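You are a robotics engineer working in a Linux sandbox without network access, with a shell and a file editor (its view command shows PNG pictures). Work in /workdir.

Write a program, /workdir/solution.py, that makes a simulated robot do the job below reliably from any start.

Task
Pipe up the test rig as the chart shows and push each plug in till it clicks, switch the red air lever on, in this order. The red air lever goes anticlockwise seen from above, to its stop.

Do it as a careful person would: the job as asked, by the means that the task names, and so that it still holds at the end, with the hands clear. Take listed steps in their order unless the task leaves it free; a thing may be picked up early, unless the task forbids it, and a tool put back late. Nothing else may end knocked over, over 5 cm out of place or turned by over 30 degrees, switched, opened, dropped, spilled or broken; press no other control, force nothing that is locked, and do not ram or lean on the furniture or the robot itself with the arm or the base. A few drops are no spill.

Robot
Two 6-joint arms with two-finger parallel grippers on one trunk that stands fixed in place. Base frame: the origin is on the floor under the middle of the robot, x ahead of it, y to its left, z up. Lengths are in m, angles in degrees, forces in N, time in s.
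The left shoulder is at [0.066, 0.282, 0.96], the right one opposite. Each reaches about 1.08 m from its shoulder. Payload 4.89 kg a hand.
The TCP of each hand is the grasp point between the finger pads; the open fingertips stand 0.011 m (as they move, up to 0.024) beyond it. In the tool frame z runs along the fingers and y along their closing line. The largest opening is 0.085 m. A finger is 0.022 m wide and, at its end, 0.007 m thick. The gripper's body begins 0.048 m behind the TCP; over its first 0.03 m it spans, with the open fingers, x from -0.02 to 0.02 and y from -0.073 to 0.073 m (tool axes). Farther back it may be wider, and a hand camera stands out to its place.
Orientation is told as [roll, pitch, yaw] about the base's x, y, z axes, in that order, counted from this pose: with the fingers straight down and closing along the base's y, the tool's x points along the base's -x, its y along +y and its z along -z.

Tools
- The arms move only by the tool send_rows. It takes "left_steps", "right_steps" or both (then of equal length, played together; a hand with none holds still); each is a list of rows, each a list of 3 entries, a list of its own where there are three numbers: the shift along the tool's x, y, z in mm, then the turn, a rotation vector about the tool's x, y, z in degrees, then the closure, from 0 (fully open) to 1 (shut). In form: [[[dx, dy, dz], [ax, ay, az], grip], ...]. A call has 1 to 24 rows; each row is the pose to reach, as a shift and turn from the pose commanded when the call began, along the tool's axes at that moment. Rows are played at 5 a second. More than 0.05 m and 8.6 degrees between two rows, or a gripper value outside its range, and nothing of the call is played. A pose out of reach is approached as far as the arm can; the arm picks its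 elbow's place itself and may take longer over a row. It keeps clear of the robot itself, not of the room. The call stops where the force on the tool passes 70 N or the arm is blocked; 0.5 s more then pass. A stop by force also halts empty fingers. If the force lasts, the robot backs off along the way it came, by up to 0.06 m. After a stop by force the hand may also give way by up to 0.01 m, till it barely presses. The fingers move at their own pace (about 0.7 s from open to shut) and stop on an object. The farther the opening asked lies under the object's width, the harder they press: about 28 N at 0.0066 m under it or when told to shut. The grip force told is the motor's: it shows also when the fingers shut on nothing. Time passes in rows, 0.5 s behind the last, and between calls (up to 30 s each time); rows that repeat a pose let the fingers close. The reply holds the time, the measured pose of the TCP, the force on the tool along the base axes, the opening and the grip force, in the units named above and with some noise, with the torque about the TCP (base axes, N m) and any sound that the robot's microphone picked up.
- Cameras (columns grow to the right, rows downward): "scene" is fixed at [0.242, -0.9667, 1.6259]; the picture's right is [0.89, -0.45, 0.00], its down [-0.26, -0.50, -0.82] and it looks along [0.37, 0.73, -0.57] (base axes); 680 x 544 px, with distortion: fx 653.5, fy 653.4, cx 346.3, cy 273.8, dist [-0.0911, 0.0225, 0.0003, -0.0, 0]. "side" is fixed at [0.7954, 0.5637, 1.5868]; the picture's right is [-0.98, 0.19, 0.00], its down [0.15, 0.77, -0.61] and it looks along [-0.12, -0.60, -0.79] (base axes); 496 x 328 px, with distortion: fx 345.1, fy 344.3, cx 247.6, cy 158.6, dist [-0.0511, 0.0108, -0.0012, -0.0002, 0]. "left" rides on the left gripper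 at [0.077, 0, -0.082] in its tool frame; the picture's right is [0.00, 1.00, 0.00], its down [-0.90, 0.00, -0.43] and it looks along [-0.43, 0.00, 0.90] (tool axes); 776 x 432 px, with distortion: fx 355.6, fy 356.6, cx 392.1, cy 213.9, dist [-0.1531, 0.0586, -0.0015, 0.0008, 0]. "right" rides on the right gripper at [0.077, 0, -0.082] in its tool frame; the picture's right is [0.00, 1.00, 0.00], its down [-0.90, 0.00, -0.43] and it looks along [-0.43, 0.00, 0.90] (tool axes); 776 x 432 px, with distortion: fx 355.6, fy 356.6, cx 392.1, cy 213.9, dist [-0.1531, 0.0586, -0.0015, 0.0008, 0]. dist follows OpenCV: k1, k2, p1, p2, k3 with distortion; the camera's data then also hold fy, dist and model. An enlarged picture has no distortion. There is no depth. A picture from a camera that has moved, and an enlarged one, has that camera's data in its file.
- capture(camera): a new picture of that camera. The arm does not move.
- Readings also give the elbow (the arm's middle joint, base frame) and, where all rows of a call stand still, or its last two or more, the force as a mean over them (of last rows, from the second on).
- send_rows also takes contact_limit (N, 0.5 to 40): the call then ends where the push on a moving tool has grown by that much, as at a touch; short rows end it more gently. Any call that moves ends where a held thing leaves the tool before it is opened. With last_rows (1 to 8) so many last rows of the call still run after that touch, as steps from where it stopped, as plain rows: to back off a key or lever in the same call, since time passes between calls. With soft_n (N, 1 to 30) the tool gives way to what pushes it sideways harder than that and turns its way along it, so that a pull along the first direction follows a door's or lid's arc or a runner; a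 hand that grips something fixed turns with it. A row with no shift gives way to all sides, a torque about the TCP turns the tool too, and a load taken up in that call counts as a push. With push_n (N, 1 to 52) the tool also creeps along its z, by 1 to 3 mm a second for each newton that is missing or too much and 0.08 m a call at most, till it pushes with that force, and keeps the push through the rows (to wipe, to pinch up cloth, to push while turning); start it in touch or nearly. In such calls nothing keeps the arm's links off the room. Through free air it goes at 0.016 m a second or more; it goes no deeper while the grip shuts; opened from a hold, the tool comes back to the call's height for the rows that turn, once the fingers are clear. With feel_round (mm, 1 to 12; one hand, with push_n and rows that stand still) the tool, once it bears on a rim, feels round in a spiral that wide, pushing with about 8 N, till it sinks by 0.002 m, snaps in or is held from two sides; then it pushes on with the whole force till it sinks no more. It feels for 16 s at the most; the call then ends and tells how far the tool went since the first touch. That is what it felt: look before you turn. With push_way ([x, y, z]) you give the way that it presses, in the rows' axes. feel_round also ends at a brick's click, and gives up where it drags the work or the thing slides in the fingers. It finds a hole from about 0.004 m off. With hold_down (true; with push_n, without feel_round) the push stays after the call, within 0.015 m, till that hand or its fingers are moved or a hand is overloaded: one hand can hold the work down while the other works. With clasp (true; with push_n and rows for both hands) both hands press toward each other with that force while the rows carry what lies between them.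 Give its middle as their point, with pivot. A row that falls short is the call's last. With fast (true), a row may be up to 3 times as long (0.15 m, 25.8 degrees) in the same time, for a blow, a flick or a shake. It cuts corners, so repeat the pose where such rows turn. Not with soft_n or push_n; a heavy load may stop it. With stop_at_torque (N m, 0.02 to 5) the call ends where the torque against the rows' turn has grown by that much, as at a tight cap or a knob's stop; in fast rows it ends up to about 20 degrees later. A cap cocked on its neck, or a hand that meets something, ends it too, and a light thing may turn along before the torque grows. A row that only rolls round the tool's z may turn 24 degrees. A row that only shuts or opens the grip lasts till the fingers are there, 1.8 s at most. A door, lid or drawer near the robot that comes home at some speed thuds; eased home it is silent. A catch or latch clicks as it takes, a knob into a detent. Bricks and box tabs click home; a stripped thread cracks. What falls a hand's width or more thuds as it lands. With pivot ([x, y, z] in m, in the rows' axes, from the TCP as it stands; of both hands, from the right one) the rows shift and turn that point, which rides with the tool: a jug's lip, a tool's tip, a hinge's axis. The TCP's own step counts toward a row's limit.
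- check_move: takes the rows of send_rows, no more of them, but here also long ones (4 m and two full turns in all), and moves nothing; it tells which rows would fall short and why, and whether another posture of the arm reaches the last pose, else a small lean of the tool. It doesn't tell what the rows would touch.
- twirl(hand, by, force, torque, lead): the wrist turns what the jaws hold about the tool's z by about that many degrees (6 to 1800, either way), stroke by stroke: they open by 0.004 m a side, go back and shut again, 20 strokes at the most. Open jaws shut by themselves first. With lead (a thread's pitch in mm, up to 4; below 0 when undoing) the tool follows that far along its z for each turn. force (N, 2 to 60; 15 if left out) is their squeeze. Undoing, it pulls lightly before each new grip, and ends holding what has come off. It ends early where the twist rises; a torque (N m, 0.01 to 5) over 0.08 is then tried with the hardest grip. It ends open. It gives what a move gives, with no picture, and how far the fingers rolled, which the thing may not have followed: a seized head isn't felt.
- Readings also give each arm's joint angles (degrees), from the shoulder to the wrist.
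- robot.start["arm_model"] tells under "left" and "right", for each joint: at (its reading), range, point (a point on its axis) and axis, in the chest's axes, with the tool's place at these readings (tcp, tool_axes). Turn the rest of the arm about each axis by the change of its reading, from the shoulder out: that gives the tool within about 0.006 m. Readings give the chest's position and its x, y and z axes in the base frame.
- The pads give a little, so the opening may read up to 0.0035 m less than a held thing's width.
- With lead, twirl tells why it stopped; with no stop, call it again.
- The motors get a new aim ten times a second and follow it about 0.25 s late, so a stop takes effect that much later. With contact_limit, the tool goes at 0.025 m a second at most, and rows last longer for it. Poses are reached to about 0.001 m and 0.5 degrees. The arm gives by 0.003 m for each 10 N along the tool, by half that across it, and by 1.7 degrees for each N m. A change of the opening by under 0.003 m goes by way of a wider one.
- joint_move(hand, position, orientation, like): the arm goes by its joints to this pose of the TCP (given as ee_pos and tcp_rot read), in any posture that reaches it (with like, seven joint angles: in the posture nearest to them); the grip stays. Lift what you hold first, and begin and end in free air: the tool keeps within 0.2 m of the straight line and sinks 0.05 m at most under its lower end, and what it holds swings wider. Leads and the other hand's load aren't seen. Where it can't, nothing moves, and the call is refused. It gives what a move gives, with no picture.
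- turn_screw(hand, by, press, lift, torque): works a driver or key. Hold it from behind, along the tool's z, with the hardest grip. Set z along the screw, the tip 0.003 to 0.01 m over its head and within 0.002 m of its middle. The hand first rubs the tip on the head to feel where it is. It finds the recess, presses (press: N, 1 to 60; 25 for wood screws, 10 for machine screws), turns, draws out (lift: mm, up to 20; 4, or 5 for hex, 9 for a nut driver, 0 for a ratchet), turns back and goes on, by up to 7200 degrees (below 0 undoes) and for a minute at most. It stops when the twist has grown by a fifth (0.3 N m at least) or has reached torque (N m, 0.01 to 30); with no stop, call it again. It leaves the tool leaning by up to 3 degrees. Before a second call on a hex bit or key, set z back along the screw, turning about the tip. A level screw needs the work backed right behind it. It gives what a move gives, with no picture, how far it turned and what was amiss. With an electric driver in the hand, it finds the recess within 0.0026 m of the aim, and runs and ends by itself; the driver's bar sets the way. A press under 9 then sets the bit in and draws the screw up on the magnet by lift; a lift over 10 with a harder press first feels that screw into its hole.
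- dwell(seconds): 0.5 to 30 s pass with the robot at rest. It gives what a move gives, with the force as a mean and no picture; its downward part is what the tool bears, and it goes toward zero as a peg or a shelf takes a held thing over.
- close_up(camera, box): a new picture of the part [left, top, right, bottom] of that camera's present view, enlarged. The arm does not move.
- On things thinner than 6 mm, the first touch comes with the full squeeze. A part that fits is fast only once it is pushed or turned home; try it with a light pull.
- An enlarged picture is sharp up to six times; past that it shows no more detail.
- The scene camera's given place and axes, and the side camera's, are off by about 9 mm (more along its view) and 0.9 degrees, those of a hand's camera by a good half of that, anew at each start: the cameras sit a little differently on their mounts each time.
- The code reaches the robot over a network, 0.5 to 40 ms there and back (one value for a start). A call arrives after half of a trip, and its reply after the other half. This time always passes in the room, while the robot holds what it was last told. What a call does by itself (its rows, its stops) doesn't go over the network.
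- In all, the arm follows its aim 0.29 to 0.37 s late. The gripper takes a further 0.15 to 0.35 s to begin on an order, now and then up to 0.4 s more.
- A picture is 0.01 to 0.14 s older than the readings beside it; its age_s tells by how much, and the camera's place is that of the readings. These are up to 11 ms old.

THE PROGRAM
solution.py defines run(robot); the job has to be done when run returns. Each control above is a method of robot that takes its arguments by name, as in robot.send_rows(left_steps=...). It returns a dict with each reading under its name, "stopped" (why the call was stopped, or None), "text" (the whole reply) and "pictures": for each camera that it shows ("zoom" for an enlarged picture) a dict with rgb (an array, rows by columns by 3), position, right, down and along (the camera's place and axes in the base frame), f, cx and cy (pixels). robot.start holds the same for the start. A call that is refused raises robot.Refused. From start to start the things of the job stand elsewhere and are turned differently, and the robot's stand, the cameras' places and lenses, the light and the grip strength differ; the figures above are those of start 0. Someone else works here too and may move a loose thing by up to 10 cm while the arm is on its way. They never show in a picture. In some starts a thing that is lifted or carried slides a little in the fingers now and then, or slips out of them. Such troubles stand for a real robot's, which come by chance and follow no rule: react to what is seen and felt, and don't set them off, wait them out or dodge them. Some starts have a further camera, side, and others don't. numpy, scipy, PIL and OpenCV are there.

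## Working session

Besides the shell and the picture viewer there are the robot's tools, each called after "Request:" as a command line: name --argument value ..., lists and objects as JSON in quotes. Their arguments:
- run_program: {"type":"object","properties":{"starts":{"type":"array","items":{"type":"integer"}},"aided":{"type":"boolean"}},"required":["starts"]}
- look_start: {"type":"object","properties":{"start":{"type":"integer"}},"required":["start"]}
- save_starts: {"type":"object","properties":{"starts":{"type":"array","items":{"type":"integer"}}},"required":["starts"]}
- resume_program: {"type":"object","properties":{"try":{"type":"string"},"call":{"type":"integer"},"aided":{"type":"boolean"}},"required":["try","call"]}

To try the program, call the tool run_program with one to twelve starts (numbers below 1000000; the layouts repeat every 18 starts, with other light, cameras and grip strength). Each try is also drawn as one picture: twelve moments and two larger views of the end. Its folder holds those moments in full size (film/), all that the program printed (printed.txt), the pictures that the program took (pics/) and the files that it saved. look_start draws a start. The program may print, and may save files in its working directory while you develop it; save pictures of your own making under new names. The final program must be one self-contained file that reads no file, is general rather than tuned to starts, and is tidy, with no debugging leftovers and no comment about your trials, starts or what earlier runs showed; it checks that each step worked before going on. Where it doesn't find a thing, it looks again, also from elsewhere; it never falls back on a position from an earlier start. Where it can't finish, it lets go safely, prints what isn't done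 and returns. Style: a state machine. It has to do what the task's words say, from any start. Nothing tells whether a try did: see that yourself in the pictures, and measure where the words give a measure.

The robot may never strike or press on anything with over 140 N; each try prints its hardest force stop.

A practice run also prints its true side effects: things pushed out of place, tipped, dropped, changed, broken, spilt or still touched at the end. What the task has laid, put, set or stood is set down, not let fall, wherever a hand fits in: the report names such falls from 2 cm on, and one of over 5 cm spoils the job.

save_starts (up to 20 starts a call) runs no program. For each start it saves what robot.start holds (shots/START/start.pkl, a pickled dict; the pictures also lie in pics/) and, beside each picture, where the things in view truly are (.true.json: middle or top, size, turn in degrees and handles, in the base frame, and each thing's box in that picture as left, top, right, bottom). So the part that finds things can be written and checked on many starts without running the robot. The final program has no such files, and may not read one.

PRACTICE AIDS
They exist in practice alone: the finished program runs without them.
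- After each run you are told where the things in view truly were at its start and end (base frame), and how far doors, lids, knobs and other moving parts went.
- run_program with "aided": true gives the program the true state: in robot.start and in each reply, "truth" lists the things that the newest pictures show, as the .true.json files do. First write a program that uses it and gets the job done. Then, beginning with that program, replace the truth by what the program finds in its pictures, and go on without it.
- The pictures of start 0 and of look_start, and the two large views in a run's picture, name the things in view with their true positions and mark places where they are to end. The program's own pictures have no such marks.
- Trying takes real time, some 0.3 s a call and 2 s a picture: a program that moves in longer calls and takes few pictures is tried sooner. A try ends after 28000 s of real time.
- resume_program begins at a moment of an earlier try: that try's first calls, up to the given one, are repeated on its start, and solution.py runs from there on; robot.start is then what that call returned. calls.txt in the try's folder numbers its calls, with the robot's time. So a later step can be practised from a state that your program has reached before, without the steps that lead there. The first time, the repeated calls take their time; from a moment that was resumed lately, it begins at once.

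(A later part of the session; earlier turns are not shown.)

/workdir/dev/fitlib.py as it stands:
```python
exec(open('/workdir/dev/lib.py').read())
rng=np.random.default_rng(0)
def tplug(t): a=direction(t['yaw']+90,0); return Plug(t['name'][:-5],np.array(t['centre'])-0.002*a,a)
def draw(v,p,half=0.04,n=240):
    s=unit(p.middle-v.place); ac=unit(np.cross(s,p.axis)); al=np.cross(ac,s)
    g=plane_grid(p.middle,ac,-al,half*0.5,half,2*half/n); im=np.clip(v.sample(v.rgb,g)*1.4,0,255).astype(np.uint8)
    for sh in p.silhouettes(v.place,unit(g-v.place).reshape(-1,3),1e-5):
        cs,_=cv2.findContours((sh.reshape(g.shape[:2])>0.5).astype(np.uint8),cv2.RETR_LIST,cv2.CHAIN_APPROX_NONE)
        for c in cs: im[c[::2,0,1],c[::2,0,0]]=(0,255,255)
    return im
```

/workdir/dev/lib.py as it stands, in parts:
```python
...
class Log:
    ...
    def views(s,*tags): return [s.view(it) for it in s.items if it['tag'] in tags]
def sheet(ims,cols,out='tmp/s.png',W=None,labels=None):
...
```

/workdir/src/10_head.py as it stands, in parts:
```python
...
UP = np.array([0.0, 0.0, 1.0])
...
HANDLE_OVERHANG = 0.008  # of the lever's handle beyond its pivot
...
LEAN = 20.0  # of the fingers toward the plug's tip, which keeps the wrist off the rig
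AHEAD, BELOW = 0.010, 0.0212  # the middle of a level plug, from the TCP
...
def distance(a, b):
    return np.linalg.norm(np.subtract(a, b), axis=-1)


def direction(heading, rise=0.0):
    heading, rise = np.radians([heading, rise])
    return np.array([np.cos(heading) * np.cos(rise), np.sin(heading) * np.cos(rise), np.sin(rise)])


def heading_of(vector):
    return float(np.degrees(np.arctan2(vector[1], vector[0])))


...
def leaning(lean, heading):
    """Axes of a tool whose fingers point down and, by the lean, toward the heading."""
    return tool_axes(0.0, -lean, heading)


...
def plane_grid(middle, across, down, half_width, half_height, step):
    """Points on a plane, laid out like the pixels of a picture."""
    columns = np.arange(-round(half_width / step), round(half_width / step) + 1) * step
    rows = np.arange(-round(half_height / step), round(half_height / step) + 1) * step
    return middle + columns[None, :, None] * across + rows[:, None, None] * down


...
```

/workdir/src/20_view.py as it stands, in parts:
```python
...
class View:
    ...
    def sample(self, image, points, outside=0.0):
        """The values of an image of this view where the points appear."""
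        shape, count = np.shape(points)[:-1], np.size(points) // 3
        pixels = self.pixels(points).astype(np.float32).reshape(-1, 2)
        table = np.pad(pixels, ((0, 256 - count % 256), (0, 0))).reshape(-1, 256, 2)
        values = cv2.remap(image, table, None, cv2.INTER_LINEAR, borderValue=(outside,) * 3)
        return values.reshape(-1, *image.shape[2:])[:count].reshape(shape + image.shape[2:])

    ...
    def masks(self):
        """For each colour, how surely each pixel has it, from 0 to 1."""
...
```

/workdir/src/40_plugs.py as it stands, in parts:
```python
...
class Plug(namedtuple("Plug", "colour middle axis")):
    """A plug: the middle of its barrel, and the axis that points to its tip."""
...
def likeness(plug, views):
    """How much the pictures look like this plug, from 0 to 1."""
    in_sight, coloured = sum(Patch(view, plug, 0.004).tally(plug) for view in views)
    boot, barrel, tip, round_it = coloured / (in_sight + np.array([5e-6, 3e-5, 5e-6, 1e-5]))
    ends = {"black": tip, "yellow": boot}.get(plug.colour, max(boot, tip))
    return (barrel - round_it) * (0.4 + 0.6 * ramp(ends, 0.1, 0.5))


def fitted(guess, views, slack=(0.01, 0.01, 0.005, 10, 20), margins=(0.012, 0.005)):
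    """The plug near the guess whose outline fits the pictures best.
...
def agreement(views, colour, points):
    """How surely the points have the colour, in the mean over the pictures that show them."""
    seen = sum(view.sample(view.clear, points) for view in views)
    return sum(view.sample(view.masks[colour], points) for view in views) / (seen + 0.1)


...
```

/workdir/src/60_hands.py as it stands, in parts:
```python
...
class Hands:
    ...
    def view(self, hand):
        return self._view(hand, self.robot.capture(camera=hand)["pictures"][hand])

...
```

Request:
run_program --starts '[0,4,10]' --aided true

```text
start 0: the program ran to its end; ended at 755 s after 434 calls; force stops 0; side effects: none; picture: runs/007_start0/film.png
truly, at the start (base frame, m): yellow hose middle [0.693, 0.21, 0.743]; yellow plug middle [0.812, 0.196, 0.746], turned -124.0 degrees; yellow plug middle [0.751, 0.104, 0.746], turned -124.0 degrees; red hose middle [0.643, 0.089, 0.743]; red plug middle [0.74, 0.161, 0.747], turned -80.0 degrees; red plug middle [0.757, 0.052, 0.746], turned -81.0 degrees; black hose middle [0.713, 0.042, 0.747]; black plug middle [0.822, 0.108, 0.746], turned -95.0 degrees; black plug middle [0.813, -0.001, 0.746], turned -95.0 degrees; blue hose middle [0.685, -0.118, 0.743]; blue plug middle [0.779, -0.042, 0.746], turned -78.0 degrees; blue plug middle [0.802, -0.15, 0.746], turned -78.0 degrees; green hose middle [0.674, -0.389, 0.743]; green plug middle [0.772, -0.32, 0.746], turned -82.0 degrees; green plug middle [0.787, -0.429, 0.746], turned -82.0 degrees; red air lever middle [0.88, 0.296, 0.798], turned to 0.0 degrees (shut 0.0, open 90.0)
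truly, at the end (base frame, m): yellow hose middle [0.763, 0.085, 0.763]; yellow plug middle [0.863, 0.176, 0.781], turned -89.0 degrees; yellow plug middle [0.863, -0.004, 0.78], turned -90.0 degrees; red hose middle [0.757, 0.077, 0.761]; red plug middle [0.862, 0.124, 0.78], turned -90.0 degrees; red plug middle [0.863, 0.032, 0.78], turned -89.0 degrees; black hose middle [0.76, -0.168, 0.764]; black plug middle [0.863, -0.112, 0.78], turned -90.0 degrees; black plug middle [0.863, -0.19, 0.78], turned -90.0 degrees; blue hose middle [0.765, -0.174, 0.76]; blue plug middle [0.863, -0.076, 0.78], turned -90.0 degrees; blue plug middle [0.863, -0.271, 0.78], turned -90.0 degrees; green hose middle [0.782, -0.178, 0.774]; green plug middle [0.863, -0.04, 0.78], turned -89.0 degrees; green plug middle [0.863, -0.319, 0.781], turned -91.0 degrees; red air lever middle [0.88, 0.296, 0.798], turned to 0.0 degrees (shut 0.0, open 90.0)
truly, parts that move: red air lever turns from 0 (shut) to 90 (open) degrees: 0 at the start, 0 to 0 on the way, 0 at the end
The chart joins these ports, counted from the right: {'red': [7, 8], 'yellow': [6, 9], 'green': [0, 5], 'blue': [1, 4], 'black': [2, 3]}
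Could not push it in till it clicks: the plug does not sit well in the fingers.
A blue plug clicked into port 1.
A blue plug clicked into port 4.
Could not push it in till it clicks: the plug does not sit well in the fingers.
A black plug clicked into port 2.
A black plug clicked into port 3.
Could not push it in till it clicks: the plug does not sit well in the fingers.
A red plug clicked into port 7.
A red plug clicked into port 8.
A yellow plug clicked into port 6.
A yellow plug clicked into port 9.
A green plug clicked into port 5.
A green plug clicked into port 0.
Could not turn the air lever to its stop: the lever is not in sight.
Could not turn the air lever to its stop: the lever is not in sight.
Could not turn the air lever to its stop: the lever is not in sight.
Could not turn the air lever to its stop: the lever is not in sight.
Could not turn the air lever to its stop: the lever is not in sight.
Not done: the air is not switched on.
real 877 sim 755.2

start 4: the program ran to its end; ended at 833 s after 475 calls; force stops 0; side effects: none; picture: runs/007_start4/film.png
truly, at the start (base frame, m): yellow hose middle [0.688, 0.292, 0.743]; yellow plug middle [0.786, 0.362, 0.746], turned -82.0 degrees; yellow plug middle [0.802, 0.253, 0.746], turned -82.0 degrees; red hose middle [0.64, 0.086, 0.744]; red plug middle [0.726, 0.166, 0.746], turned -75.0 degrees; red plug middle [0.758, 0.072, 0.746], turned -72.0 degrees; black hose middle [0.708, 0.072, 0.743]; black plug middle [0.828, 0.087, 0.746], turned -110.0 degrees; black plug middle [0.788, -0.015, 0.746], turned -106.0 degrees; blue hose middle [0.59, -0.21, 0.742]; blue plug middle [0.685, -0.136, 0.746], turned -79.0 degrees; blue plug middle [0.706, -0.243, 0.746], turned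 -79.0 degrees; green hose middle [0.642, -0.345, 0.743]; green plug middle [0.754, -0.301, 0.746], turned -96.0 degrees; green plug middle [0.743, -0.411, 0.746], turned -96.0 degrees; red air lever middle [0.88, 0.296, 0.798], turned to 0.0 degrees (shut 0.0, open 90.0)
truly, at the end (base frame, m): yellow hose middle [0.762, 0.086, 0.765]; yellow plug middle [0.863, 0.176, 0.781], turned -90.0 degrees; yellow plug middle [0.863, -0.004, 0.78], turned -90.0 degrees; red hose middle [0.757, 0.081, 0.76]; red plug middle [0.862, 0.124, 0.78], turned -90.0 degrees; red plug middle [0.863, 0.032, 0.78], turned -91.0 degrees; black hose middle [0.757, -0.148, 0.76]; black plug middle [0.861, -0.112, 0.78], turned -90.0 degrees; black plug middle [0.863, -0.19, 0.78], turned -90.0 degrees; blue hose middle [0.765, -0.173, 0.76]; blue plug middle [0.863, -0.076, 0.78], turned -90.0 degrees; blue plug middle [0.863, -0.271, 0.78], turned -91.0 degrees; green hose middle [0.783, -0.178, 0.77]; green plug middle [0.863, -0.04, 0.78], turned -89.0 degrees; green plug middle [0.863, -0.319, 0.781], turned -91.0 degrees; red air lever middle [0.88, 0.296, 0.798], turned to 0.0 degrees (shut 0.0, open 90.0)
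truly, parts that move: red air lever turns from 0 (shut) to 90 (open) degrees: 0 at the start, 0 to 0 on the way, 0 at the end
The chart joins these ports, counted from the right: {'red': [7, 8], 'yellow': [6, 9], 'green': [0, 5], 'blue': [1, 4], 'black': [2, 3]}
A blue plug clicked into port 4.
A blue plug clicked into port 1.
A black plug clicked into port 2.
A black plug clicked into port 3.
A red plug clicked into port 8.
Shifting a red plug to a free place.
A red plug clicked into port 7.
A yellow plug clicked into port 6.
Could not push it in till it clicks: the plug does not sit well in the fingers.
Could not push it in till it clicks: the plug does not sit well in the fingers.
A yellow plug clicked into port 9.
A green plug clicked into port 5.
Could not push it in till it clicks: the plug does not sit well in the fingers.
A green plug clicked into port 0.
Could not turn the air lever to its stop: the lever is not in sight.
Could not turn the air lever to its stop: the lever is not in sight.
Could not turn the air lever to its stop: the lever is not in sight.
Could not turn the air lever to its stop: the lever is not in sight.
Could not turn the air lever to its stop: the lever is not in sight.
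Not done: the air is not switched on.
real 963 sim 832.5

start 10: the program ran to its end; ended at 1159 s after 656 calls; force stops 0; side effects: none; picture: runs/007_start10/film.png
truly, at the start (base frame, m): yellow hose middle [0.756, 0.318, 0.743]; yellow plug middle [0.877, 0.319, 0.746], turned -116.0 degrees; yellow plug middle [0.828, 0.221, 0.746], turned -116.0 degrees; red hose middle [0.697, 0.041, 0.744]; red plug middle [0.813, 0.072, 0.746], turned -102.0 degrees; red plug middle [0.79, -0.036, 0.746], turned -102.0 degrees; black hose middle [0.71, -0.048, 0.743]; black plug middle [0.818, 0.001, 0.746], turned -94.0 degrees; black plug middle [0.816, -0.109, 0.746], turned -93.0 degrees; blue hose middle [0.591, -0.13, 0.742]; blue plug middle [0.675, -0.044, 0.746], turned -71.0 degrees; blue plug middle [0.71, -0.148, 0.746], turned -71.0 degrees; green hose middle [0.681, -0.319, 0.743]; green plug middle [0.799, -0.294, 0.746], turned -105.0 degrees; green plug middle [0.77, -0.4, 0.746], turned -105.0 degrees; red air lever middle [0.88, 0.296, 0.798], turned to 0.0 degrees (shut 0.0, open 90.0)
truly, at the end (base frame, m): yellow hose middle [0.762, 0.086, 0.764]; yellow plug middle [0.863, 0.176, 0.781], turned -90.0 degrees; yellow plug middle [0.863, -0.004, 0.78], turned -90.0 degrees; red hose middle [0.758, 0.08, 0.761]; red plug middle [0.863, 0.124, 0.78], turned -90.0 degrees; red plug middle [0.863, 0.032, 0.78], turned -90.0 degrees; black hose middle [0.765, -0.131, 0.761]; black plug middle [0.862, -0.112, 0.78], turned -91.0 degrees; black plug middle [0.863, -0.19, 0.78], turned -90.0 degrees; blue hose middle [0.765, -0.168, 0.762]; blue plug middle [0.861, -0.076, 0.78], turned -91.0 degrees; blue plug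 middle [0.863, -0.271, 0.78], turned -91.0 degrees; green hose middle [0.782, -0.18, 0.771]; green plug middle [0.863, -0.04, 0.78], turned -90.0 degrees; green plug middle [0.863, -0.319, 0.78], turned -90.0 degrees; red air lever middle [0.88, 0.296, 0.798], turned to 0.0 degrees (shut 0.0, open 90.0)
truly, parts that move: red air lever turns from 0 (shut) to 90 (open) degrees: 0 at the start, 0 to 0 on the way, 0 at the end
The chart joins these ports, counted from the right: {'red': [7, 8], 'yellow': [6, 9], 'green': [0, 5], 'blue': [1, 4], 'black': [2, 3]}
A blue plug clicked into port 1.
Could not take the plug: the plug does not sit well in the fingers.
Shifting a blue plug to a free place.
A blue plug clicked into port 4.
A black plug clicked into port 2.
Could not push it in till it clicks: the plug does not sit well in the fingers.
Shifting a black plug to a free place.
A black plug clicked into port 3.
A red plug clicked into port 8.
Could not bring it before its port: its hose caught on something.
Shifting a red plug to a free place.
Could not take the plug: the plug does not sit well in the fingers.
Shifting a red plug to a free place.
A red plug clicked into port 7.
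Could not push it in till it clicks: the plug does not sit well in the fingers.
Could not push it in till it clicks: the plug does not sit well in the fingers.
A yellow plug clicked into port 6.
A yellow plug clicked into port 9.
Could not push it in till it clicks: the plug does not sit well in the fingers.
A green plug clicked into port 0.
Shifting a green plug to a free place.
A green plug clicked into port 5.
Could not turn the air lever to its stop: the lever is not in sight.
Could not turn the air lever to its stop: the lever is not in sight.
Could not turn the air lever to its stop: the lever is not in sight.
Could not turn the air lever to its stop: the lever is not in sight.
Could not turn the air lever to its stop: the lever is not in sight.
Not done: the air is not switched on.
real 1446 sim 1159.0
```

```bash
cd /workdir; cat > tmp/t2.py <<'E'
exec(open('/workdir/dev/fitlib.py').read())
ims=[]
for run in ['007_start0','007_start4']:
    L=Log(run); vs=L.views('SWITCH_ON')[:3]; print(L.d['lever'])
    ims+=[v.rgb[::-1,::-1]*1.2 for v in vs]
sheet(ims,3,W=600)
E
python tmp/t2.py
```

```text
[array([0.87993037, 0.26874692, 0.79826561]), 86.27562890475, np.float64(0.0651882168927103)]
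[array([0.88221926, 0.27090239, 0.79458622]), 86.8664284199929, np.float64(0.06562962116094197)]
```

View /workdir/tmp/s.png

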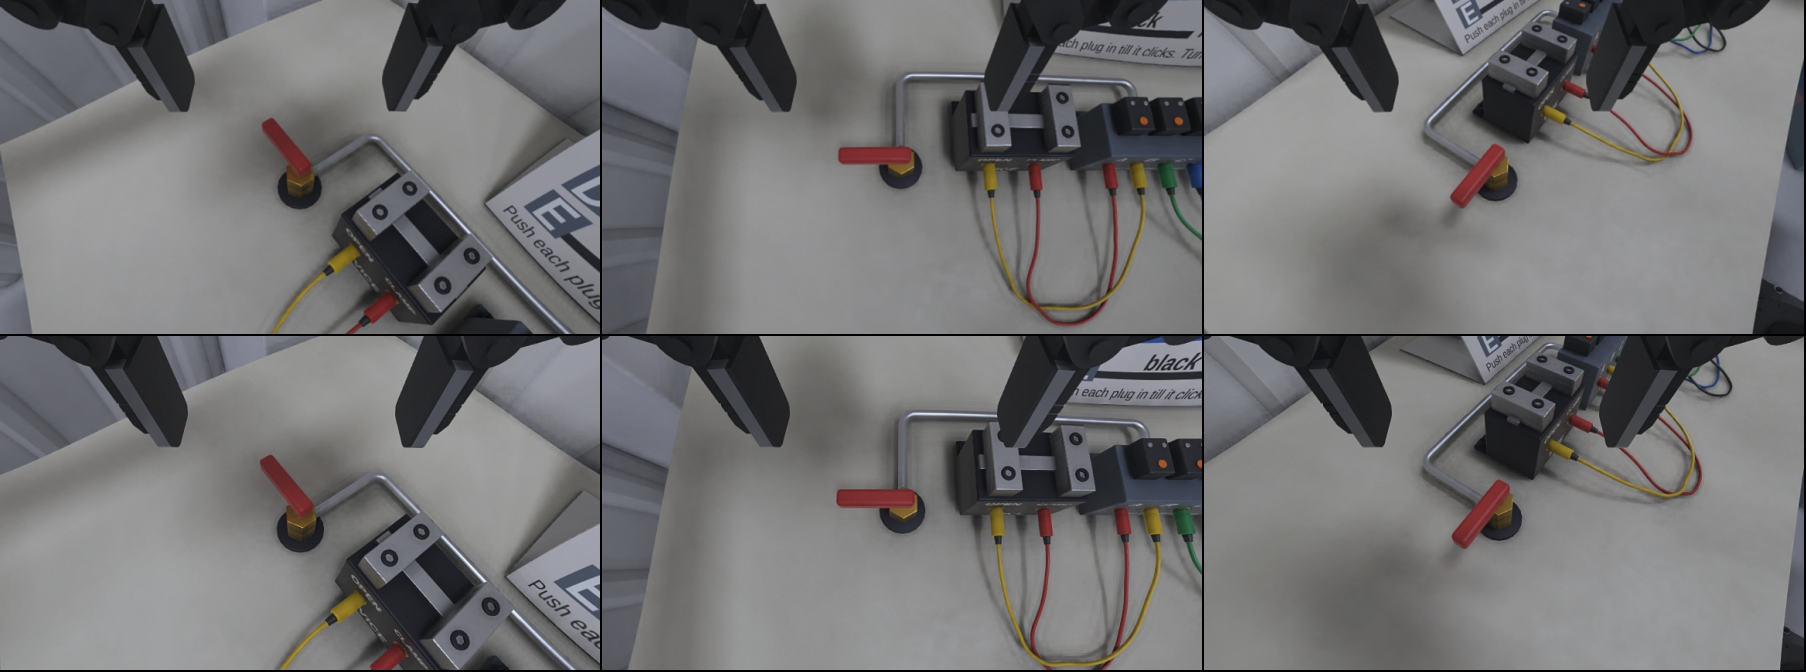

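View /workdir/runs/007_start10/film.png

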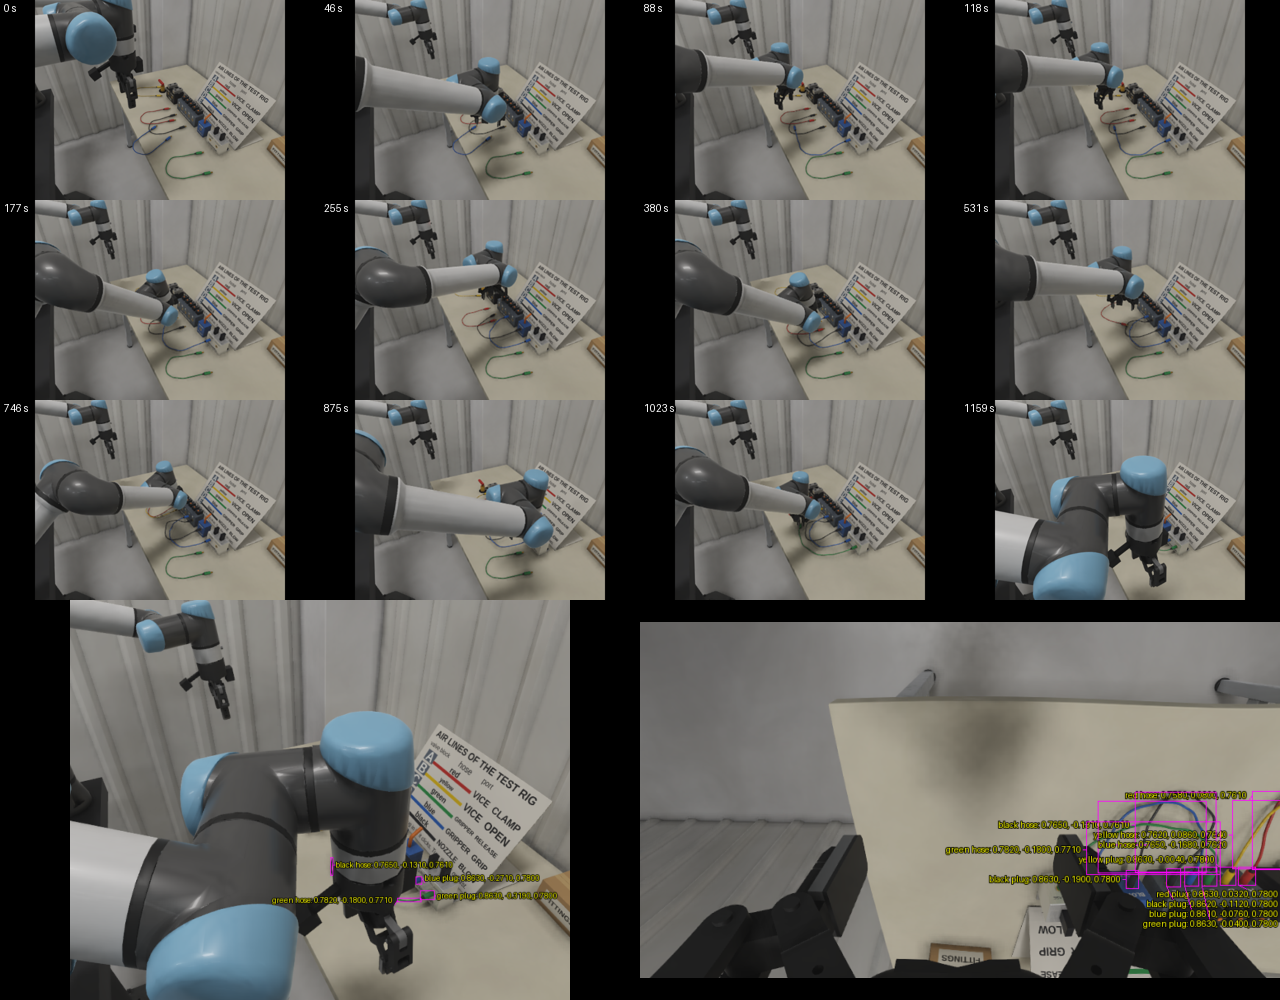

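```bash
cd /workdir; cat > tmp/t2.py <<'E'
exec(open('/workdir/dev/fitlib.py').read())
ims=[]
for run in ['007_start0','007_start4','007_start10']:
    L=Log(run); views=L.views('SWITCH_ON')[:3]; rig=L.rig
    step, best = 0.0015, np.empty((0, 3))
    level = plane_grid(rig.origin, rig.along, rig.inward, rig.half_length + 0.25, 0.12, step)
    N=[]
    for height in np.arange(0.04, 0.085, 0.002):
        grid = level + height * UP
        seen = sum(view.sample(view.clear, grid) for view in views)
        red = (seen > 1.9) & (sum(view.sample(view.masks["red"], grid) for view in views) > seen - 0.6)
        labels, count = ndimage.label(ndimage.binary_opening(red, np.ones((6, 6))))
        b=max([best[:0], *(grid[labels == label] for label in range(1, count + 1))], key=len); N.append(len(b))
        best = max([best,b], key=len)
    print(N)
    axis = np.linalg.svd(best - best.mean(0), full_matrices=False)[2][0]
    ends = best.mean(0) + np.outer(np.percentile((best - best.mean(0)) @ axis, [1, 99]), axis)
    hubs = ends + np.outer([HANDLE_OVERHANG, -HANDLE_OVERHANG], axis)
    brass = agreement(views, "yellow", hubs[:, None] - np.outer([0.015, 0.02, 0.025, 0.03], UP))
    print(hubs.round(4),brass.round(2),heading_of(axis))
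    print([v.sample(v.rgb,hubs[:,None]- np.outer([0.015, 0.03], UP)).round() .tolist() for v in views])
E
python tmp/t2.py
```

```text
[480, 498, 498, 508, 542, 514, 544, 530, 534, 532, 526, 520, 495, 484, 443, 443, 395, 392, 357, 345, 310, 305, 268]
[[0.8837 0.3229 0.7923]
 [0.8826 0.2691 0.7923]] [[0.   0.   0.   0.  ]
 [0.   0.02 0.32 0.55]] -91.13091545408953
[[[[78.0, 30.0, 32.0], [80.0, 49.0, 50.0]], [[78.0, 32.0, 31.0], [74.0, 52.0, 26.0]]], [[[104.0, 40.0, 43.0], [96.0, 34.0, 33.0]], [[109.0, 49.0, 53.0], [90.0, 34.0, 34.0]]], [[[93.0, 36.0, 36.0], [89.0, 63.0, 62.0]], [[98.0, 33.0, 32.0], [91.0, 58.0, 37.0]]]]
[470, 505, 525, 503, 540, 519, 525, 560, 534, 542, 518, 527, 480, 493, 443, 429, 394, 384, 340, 345, 301, 300, 255]
[[0.8824 0.3232 0.7946]
 [0.8822 0.2695 0.7946]] [[0.   0.   0.   0.  ]
 [0.   0.   0.26 0.32]] -90.21927192795197
[[[[82.0, 32.0, 33.0], [83.0, 52.0, 51.0]], [[86.0, 34.0, 33.0], [78.0, 55.0, 25.0]]], [[[99.0, 39.0, 41.0], [92.0, 33.0, 34.0]], [[114.0, 53.0, 57.0], [98.0, 33.0, 34.0]]], [[[99.0, 40.0, 41.0], [79.0, 43.0, 41.0]], [[105.0, 43.0, 45.0], [90.0, 48.0, 39.0]]]]
[488, 494, 527, 500, 539, 514, 535, 562, 534, 545, 518, 529, 488, 491, 444, 434, 393, 394, 353, 342, 305, 283, 265]
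[[0.883  0.3232 0.7943]
 [0.8827 0.2687 0.7943]] [[0.   0.   0.   0.  ]
 [0.   0.04 0.32 0.35]] -90.30058450145316
[[[[80.0, 32.0, 32.0], [87.0, 57.0, 56.0]], [[85.0, 37.0, 35.0], [87.0, 62.0, 29.0]]], [[[130.0, 55.0, 58.0], [114.0, 47.0, 47.0]], [[141.0, 66.0, 71.0], [117.0, 50.0, 50.0]]], [[[112.0, 42.0, 42.0], [118.0, 94.0, 93.0]], [[133.0, 49.0, 51.0], [113.0, 65.0, 48.0]]]]
```

```bash
cd /workdir; cat > dev/held.py <<'E'
exec(open('/workdir/dev/fitlib.py').read())
def held(v,colour):
    tool=v.tool; level = tool.axes @ leaning(LEAN, 0).T
    middle = tool.place + level @ [AHEAD, 0, -BELOW]
    guesses = [Plug(colour, middle + shift * level[:, 0], level @ direction(0, rise)) for shift, rise in ((0, 0), (0, 12), (0, -12), (0.006, 0))]
    plug = max((fitted(guess, [v], slack=(0.003, 0.001, 0.003, 10, 3)) for guess in guesses), key=lambda plug: likeness(plug, [v]))
    ahead, _, above = (plug.middle - middle) @ level
    return plug,ahead,above,np.degrees(np.arcsin(plug.axis @ level[:, 2])),likeness(plug,[v]),level,middle
def state_at(L,i):
    return [n for n in L.d['notes'] if n[1]=='state' and n[0]<=i][-1][2]
if __name__=='__main__':
  ims=[];labs=[]
  for run in sys.argv[1:]:
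    L=Log(run); bad={n[0]-1 for n in L.d['notes'] if n[1]=='setback' and 'sit well' in n[2]}
    for it in L.items:
        if it['zoom'] and it['tag'] in('GRASP','INSERT'):
            st=state_at(L,it['i']); v=L.view(it); p,a,b,r,lk,level,mid=held(v,st[3][0])
            tt=[t for t in (it['truth'] or []) if t['name']==p.colour+' plug']
            tr=''
            if tt:
                t=min(tt,key=lambda t:distance(t['centre'],mid)); tr=np.round(((np.array(t['centre'])-mid)@level-[0.002,0,0])*1000,1)
            print(run[4:],it['i'],it['tag'],p.colour,'port',st[2],'ahead %.1f above %.1f rise %.0f like %.2f'%(a*1000,b*1000,r,lk),tr,'F',v and L.log[it['i']-1][2].get(it['hand']+'_contact_force'),'BAD' if it['i'] in bad else '')
            if it['i'] in bad: ims.append(draw(v,p,0.04,300)); labs.append(f"{run[9:]} {it['i']}")
  if ims: sheet(ims,10,labels=labs)
E
python dev/held.py 007_start0 007_start4 007_start10
```

```text
start0 44 GRASP blue port 1 ahead 5.4 above -1.8 rise 1 like 0.77 [1.6 0.4 1.6] F [0.6, -0.2, -0.7] 
start0 46 INSERT blue port 1 ahead 5.6 above -1.9 rise 1 like 0.73 [0.6 0.1 1.5] F [0.1, 0.3, -0.4] 
start0 55 INSERT blue port 1 ahead 4.6 above -3.5 rise 14 like 0.81 [-3.  -0.1  1.4] F [-1.0, 0.1, 0.2] BAD
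start0 76 GRASP blue port 1 ahead 5.0 above -3.2 rise 1 like 0.74 [ 1.2  0.3 -1.2] F [0.0, 0.3, 0.4] 
start0 78 INSERT blue port 1 ahead 4.9 above -3.1 rise 1 like 0.72 [ 1.8 -0.6 -1.1] F [1.5, -0.2, -0.4] 
start0 104 GRASP blue port 4 ahead 4.6 above -3.6 rise 1 like 0.78 [ 0.3  0.4 -1.9] F [-0.1, -0.2, -0.1] 
start0 106 INSERT blue port 4 ahead 4.5 above -3.8 rise 1 like 0.75 [ 0.8  0.5 -1.5] F [-0.3, -0.6, -0.5] 
start0 134 GRASP black port 2 ahead 4.7 above -2.7 rise -2 like 0.74 [ 1.1  0.1 -0.3] F [0.2, 1.3, -0.3] 
start0 136 INSERT black port 2 ahead 1.6 above 1.8 rise 17 like 0.70 [ 1.1  0.6 -1.1] F [-0.1, -0.1, 0.6] BAD
start0 157 GRASP black port 2 ahead 0.0 above -0.1 rise -1 like 0.59 [ 1.1 -0.1  0.7] F [-0.5, -1.0, 0.2] 
start0 159 INSERT black port 2 ahead 0.2 above 0.1 rise -1 like 0.60 [1.1 0.3 0.4] F [0.7, -0.6, -0.6] 
start0 184 GRASP black port 3 ahead 4.5 above -3.5 rise -2 like 0.76 [ 0.2  0.3 -1.8] F [0.0, 0.1, -0.4] 
start0 186 INSERT black port 3 ahead 4.7 above -3.9 rise -2 like 0.74 [ 0.1  0.  -1.2] F [0.4, -0.5, -0.5] 
start0 212 GRASP red port 7 ahead 4.2 above -2.5 rise 1 like 0.80 [-1.5 -0.2  0.5] F [0.2, 0.6, 0.1] 
start0 214 INSERT red port 7 ahead 4.9 above -2.9 rise 2 like 0.67 [-0.5  0.  -0.4] F [-0.2, -0.1, -0.7] 
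start0 223 INSERT red port 7 ahead -0.9 above -1.2 rise 11 like 0.71 [-4.3  0.4  1.2] F [-0.5, -0.3, -0.4] BAD
start0 244 GRASP red port 7 ahead 4.9 above -3.7 rise 1 like 0.79 [-0.4  0.3 -0.6] F [-0.2, 1.0, 0.0] 
start0 246 INSERT red port 7 ahead 4.5 above -3.6 rise 1 like 0.68 [-0.7 -0.2 -1.4] F [-0.4, -1.2, 0.2] 
start0 272 GRASP red port 8 ahead 5.1 above -3.4 rise 1 like 0.77 [-0.4  0.1 -0.2] F [-0.3, 0.0, -0.8] 
start0 274 INSERT red port 8 ahead 5.2 above -3.4 rise 1 like 0.70 [-0.2  0.6 -0.7] F [0.5, 0.3, -1.7] 
start0 299 GRASP yellow port 6 ahead 4.2 above -2.6 rise 1 like 0.78 [0.1 0.2 0.1] F [-0.5, -0.2, -0.1] 
start0 301 INSERT yellow port 6 ahead 5.0 above -2.5 rise 1 like 0.76 [ 0.1 -0.6 -0. ] F [-0.6, 0.0, -1.3] 
start0 327 GRASP yellow port 9 ahead 4.7 above -3.6 rise 1 like 0.81 [ 0.3 -0.2 -1.6] F [0.5, 0.1, 0.3] 
start0 329 INSERT yellow port 9 ahead 4.5 above -3.3 rise 1 like 0.77 [ 0.3  0.7 -1. ] F [-0.2, -0.6, 0.2] 
start0 357 GRASP green port 5 ahead 5.4 above -2.5 rise 1 like 0.66 [ 1.   0.5 -0.1] F [-0.2, 0.6, 0.5] 
start0 360 INSERT green port 5 ahead 5.7 above -2.7 rise 1 like 0.70 [ 1.6 -0.2  0.1] F [0.0, 0.0, -0.2] 
start0 386 GRASP green port 0 ahead 5.2 above -2.5 rise 1 like 0.78 [ 1.6 -0.1 -0.5] F [-0.1, 0.7, -1.0] 
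start0 388 INSERT green port 0 ahead 5.5 above -3.2 rise 1 like 0.60 [ 1.5 -0.1 -0.1] F [0.2, 0.2, 0.5] 
start4 44 GRASP blue port 4 ahead 4.7 above -4.1 rise 1 like 0.78 [ 0.6 -0.1 -1.3] F [-0.6, 0.0, -0.4] 
start4 46 INSERT blue port 4 ahead 4.2 above -3.8 rise 1 like 0.77 [ 0.6  0.4 -1.5] F [0.7, -0.4, -0.8] 
start4 71 GRASP blue port 1 ahead 4.6 above -2.8 rise 0 like 0.80 [ 1.7 -0.  -0.5] F [0.7, -0.4, 0.2] 
start4 73 INSERT blue port 1 ahead 5.4 above -3.3 rise 0 like 0.74 [ 1.6 -0.2 -0.9] F [0.5, -0.3, -0.1] 
start4 99 GRASP black port 2 ahead -0.4 above -2.1 rise 3 like 0.77 [ 0.2  0.  -1.2] F [-0.5, 0.2, -0.2] 
start4 101 INSERT black port 2 ahead 3.9 above -3.6 rise -1 like 0.76 [ 0.1  0.  -1.8] F [-0.1, -0.8, -1.2] 
start4 126 GRASP black port 3 ahead 5.2 above -2.1 rise -1 like 0.72 [ 1.7  0.6 -0.7] F [0.1, 0.3, 0.4] 
start4 128 INSERT black port 3 ahead 5.1 above -2.1 rise -1 like 0.67 [1.6 0.4 0.3] F [-0.1, 0.8, -0.4] 
start4 153 GRASP red port 8 ahead 4.6 above -3.4 rise 2 like 0.70 [-0.9  0.6 -0.5] F [0.2, 0.0, -1.2] 
start4 155 INSERT red port 8 ahead 4.6 above -3.6 rise 2 like 0.73 [-0.9  0.  -0.9] F [-0.1, -0.3, 0.3] 
start4 202 GRASP red port 7 ahead 5.4 above -2.9 rise 3 like 0.80 [ 1.2 -0.3 -0.9] F [-0.2, 0.4, 0.2] 
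start4 204 INSERT red port 7 ahead 5.1 above -2.7 rise 4 like 0.74 [ 1.7  0.  -0.4] F [0.1, -0.4, -0.4] 
start4 232 GRASP yellow port 6 ahead 4.7 above -1.9 rise 2 like 0.78 [-0.6  0.3  0.9] F [-0.3, -0.5, 0.3] 
start4 234 INSERT yellow port 6 ahead 5.1 above -2.0 rise 2 like 0.74 [-0.9 -0.1  0.5] F [-1.1, -0.3, -0.2] 
start4 261 GRASP yellow port 9 ahead 4.4 above -2.3 rise 2 like 0.78 [ 0.1  0.2 -0.8] F [-0.9, -0.1, 0.9] 
start4 263 INSERT yellow port 9 ahead 4.0 above -2.4 rise 9 like 0.76 [-1.1  0.2 -0. ] F [0.5, -0.4, -0.7] BAD
start4 284 GRASP yellow port 9 ahead 4.2 above -2.5 rise 2 like 0.79 [-0.6  0.7 -1.1] F [-0.3, 0.7, 0.3] 
start4 286 INSERT yellow port 9 ahead 5.2 above -3.5 rise 2 like 0.75 [-1.1 -0.1 -0.4] F [1.1, 0.0, 0.1] 
start4 295 INSERT yellow port 9 ahead 3.9 above -3.2 rise 12 like 0.81 [-2.9 -0.4  0.9] F [0.7, 0.4, -0.5] BAD
start4 316 GRASP yellow port 9 ahead 4.8 above -2.6 rise 1 like 0.80 [ 0.1 -0.1 -0.3] F [-0.2, -0.1, 0.3] 
start4 318 INSERT yellow port 9 ahead 5.0 above -2.8 rise 2 like 0.73 [ 0.3  0.3 -0.4] F [0.0, -0.8, -0.7] 
start4 344 GRASP green port 5 ahead 5.0 above -3.1 rise 0 like 0.68 [ 1.8  0.1 -0.6] F [-0.1, 0.5, 0.2] 
start4 347 INSERT green port 5 ahead 5.1 above -3.2 rise 1 like 0.71 [ 2.2 -0.  -1.2] F [-0.3, -0.5, -0.4] 
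start4 375 GRASP green port 0 ahead 5.2 above -2.3 rise 1 like 0.78 [ 0.7  0.1 -0.4] F [-0.6, 0.3, 0.1] 
start4 377 INSERT green port 0 ahead 5.6 above -2.6 rise 1 like 0.64 [ 0.9 -0.3  0.1] F [0.1, 0.5, 0.0] 
start4 386 INSERT green port 0 ahead 5.3 above -3.5 rise 9 like 0.69 [-1.2 -0.5  0.5] F [0.2, -0.2, 0.1] 
start4 395 INSERT green port 0 ahead 5.3 above -3.9 rise 12 like 0.79 [-2.4  0.4  1.1] F [0.3, 0.0, 0.7] BAD
start4 416 GRASP green port 0 ahead 4.6 above -4.7 rise 1 like 0.75 [-0.  -0.7 -2.3] F [0.2, -1.0, -0.3] 
start4 418 INSERT green port 0 ahead 4.3 above -4.9 rise 1 like 0.64 [-0.1  0.  -1.5] F [0.8, 0.8, -0.3] 
start4 427 INSERT green port 0 ahead -0.8 above -3.9 rise 6 like 0.72 [-3.9 -0.2 -1.3] F [0.4, 0.1, -0.7] 
start10 44 GRASP blue port 1 ahead 4.3 above -3.9 rise -0 like 0.79 [ 2.1  0.3 -1.2] F [0.6, 0.1, 0.4] 
start10 46 INSERT blue port 1 ahead 4.0 above -4.0 rise -0 like 0.74 [ 2.   0.5 -1.4] F [-0.5, 0.6, -0.8] 
start10 71 GRASP blue port 4 ahead 3.3 above -5.2 rise 1 like 0.78 [-1.1  0.3 -2.5] F [0.4, -0.4, 0.1] BAD
start10 112 GRASP blue port 4 ahead 4.3 above -4.1 rise 3 like 0.79 [-0.3  0.8 -0.2] F [-0.7, -0.5, 0.6] 
start10 114 INSERT blue port 4 ahead 3.9 above -4.2 rise 2 like 0.78 [-0.9  0.5 -0.4] F [0.5, -1.0, 0.0] 
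start10 140 GRASP black port 2 ahead -1.0 above -2.1 rise 1 like 0.74 [-2.6  0.5 -0.2] F [-0.3, 0.5, -0.6] 
start10 142 INSERT black port 2 ahead -0.9 above -1.3 rise -2 like 0.74 [-2.9  0.2 -0.6] F [-0.3, 0.7, 0.3] 
start10 167 GRASP black port 3 ahead 4.0 above -4.1 rise -2 like 0.72 [ 0.2  0.5 -2.2] F [0.1, -0.2, 0.8] 
start10 169 INSERT black port 3 ahead 3.7 above -4.0 rise -2 like 0.66 [-0.1  0.5 -1.2] F [1.2, 0.9, 0.1] 
start10 179 INSERT black port 3 ahead -1.7 above -1.8 rise 16 like 0.81 [-4.7  0.4  0.9] F [-0.5, -0.1, -0.2] BAD
start10 221 GRASP black port 3 ahead 5.7 above -1.3 rise -2 like 0.51 [ 1.8 -0.3  1.3] F [1.0, -0.7, 0.7] 
start10 223 INSERT black port 3 ahead 5.7 above -1.3 rise -1 like 0.65 [1.5 0.3 1.8] F [-0.6, 0.1, 0.5] 
start10 250 GRASP red port 8 ahead 5.4 above -3.1 rise 1 like 0.76 [-1.   0.2 -0. ] F [0.1, -0.2, 0.0] 
start10 252 INSERT red port 8 ahead 4.9 above -2.9 rise 1 like 0.70 [-0.5  0.2 -0.9] F [0.3, -0.3, -1.0] 
start10 278 GRASP red port 7 ahead 6.3 above 0.2 rise -1 like 0.45 [ 5.4 -0.1  1.6] F [0.5, 0.3, 2.5] 
start10 321 GRASP red port 7 ahead 3.9 above -5.0 rise 2 like 0.82 [-0.7 -0.2 -1.3] F [-0.9, 0.1, -0.1] BAD
start10 362 GRASP red port 7 ahead 5.0 above -3.0 rise 1 like 0.75 [-0.8 -0.4 -0.6] F [-0.3, 0.5, 0.3] 
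start10 364 INSERT red port 7 ahead 4.9 above -2.4 rise 1 like 0.71 [-0.5 -0.3 -0.6] F [0.4, 1.1, -1.5] 
start10 390 GRASP yellow port 6 ahead 4.8 above -3.6 rise 1 like 0.77 [-0.6  0.1 -0.8] F [-0.4, -0.4, 0.2] 
start10 392 INSERT yellow port 6 ahead 5.0 above -3.8 rise 1 like 0.75 [-0.2 -0.1 -1.4] F [1.1, 0.3, 0.6] 
start10 402 INSERT yellow port 6 ahead -1.4 above -3.3 rise 11 like 0.82 [-6.9 -0.4 -1. ] F [1.1, -0.8, 0.2] BAD
start10 423 GRASP yellow port 6 ahead 3.2 above -4.8 rise 1 like 0.82 [ 0.1 -0.6 -1.6] F [0.2, 0.2, 0.3] 
start10 425 INSERT yellow port 6 ahead 4.0 above -4.8 rise 1 like 0.80 [ 0.5 -0.4 -1.6] F [-0.2, -0.9, -0.3] 
start10 435 INSERT yellow port 6 ahead -3.1 above -3.0 rise 19 like 0.82 [-6.6  0.2  0.6] F [0.0, -0.2, -0.6] BAD
start10 456 GRASP yellow port 6 ahead 5.4 above -2.9 rise 1 like 0.82 [ 1.7 -0.3  0.5] F [0.0, 0.1, -0.9] 
start10 458 INSERT yellow port 6 ahead 5.0 above -2.7 rise 1 like 0.78 [ 1.6 -0.   0. ] F [0.1, -0.6, 0.2] 
start10 486 GRASP yellow port 9 ahead 5.0 above -1.9 rise 2 like 0.79 [-0.8 -0.1  0.9] F [-0.2, -0.1, -1.0] 
start10 488 INSERT yellow port 9 ahead 4.9 above -1.4 rise 2 like 0.76 [-1.4 -0.2  0.6] F [0.0, -0.1, 0.0] 
start10 514 GRASP green port 5 ahead 5.1 above -2.5 rise 1 like 0.71 [1.2 0.1 1.4] F [-0.3, 0.0, 0.1] 
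start10 516 INSERT green port 5 ahead 5.2 above -2.7 rise 1 like 0.71 [ 0.6 -0.6  1.1] F [0.2, -0.1, -0.9] 
start10 525 INSERT green port 5 ahead 4.4 above -4.3 rise 11 like 0.77 [-2.5 -0.4  0.9] F [0.0, -0.5, 0.0] BAD
start10 546 GRASP green port 0 ahead 4.6 above -3.0 rise 1 like 0.80 [-1.  -0.1  1.4] F [0.4, 0.3, 0.1] 
start10 548 INSERT green port 0 ahead 4.9 above -3.1 rise 1 like 0.67 [-0.3  0.3  1. ] F [-0.2, 0.1, -0.5] 
start10 557 INSERT green port 0 ahead -0.3 above -2.2 rise 8 like 0.71 [-3.3  0.3  0.9] F [0.0, 0.0, -0.9] 
start10 606 GRASP green port 5 ahead 4.9 above -3.7 rise 1 like 0.75 [ 0.8 -0.  -1.3] F [-0.5, 0.3, 0.0] 
start10 608 INSERT green port 5 ahead 4.4 above -3.8 rise 0 like 0.71 [ 0.9 -0.4 -0.5] F [0.1, 0.4, 0.3] 
```

```bash
cd /workdir; cat > tmp/t3.py <<'E'
__name__='x'
exec(open('/workdir/dev/held.py').read())
L=Log('007_start0'); ims=[]
for it in L.items:
    if it['i'] in (44,46,134,136,157,301):
        st=state_at(L,it['i']); v=L.view(it); p,a,b,r,lk,level,mid=held(v,st[3][0])
        T=Plug(p.colour,mid,level[:,0])
        print(v.lens.diagonal(),v.opening)
        ims+=[draw(v,p,0.03,420),draw(v,T,0.03,420)]
        g=v.rgb.copy(); g[v.clear<0.5]*=0.3; v.rgb=g; ims.append(draw(v,T,0.03,420))
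sheet(ims,9)
E
python tmp/t3.py
```

```text
[1.1398e+03 1.1398e+03 1.0000e+00] 0.0128
[1.1398e+03 1.1398e+03 1.0000e+00] 0.0128
[1.1398e+03 1.1398e+03 1.0000e+00] 0.0126
[1.1398e+03 1.1398e+03 1.0000e+00] 0.0126
[1.1398e+03 1.1398e+03 1.0000e+00] 0.0129
[1.1003e+03 1.1003e+03 1.0000e+00] 0.0128
```

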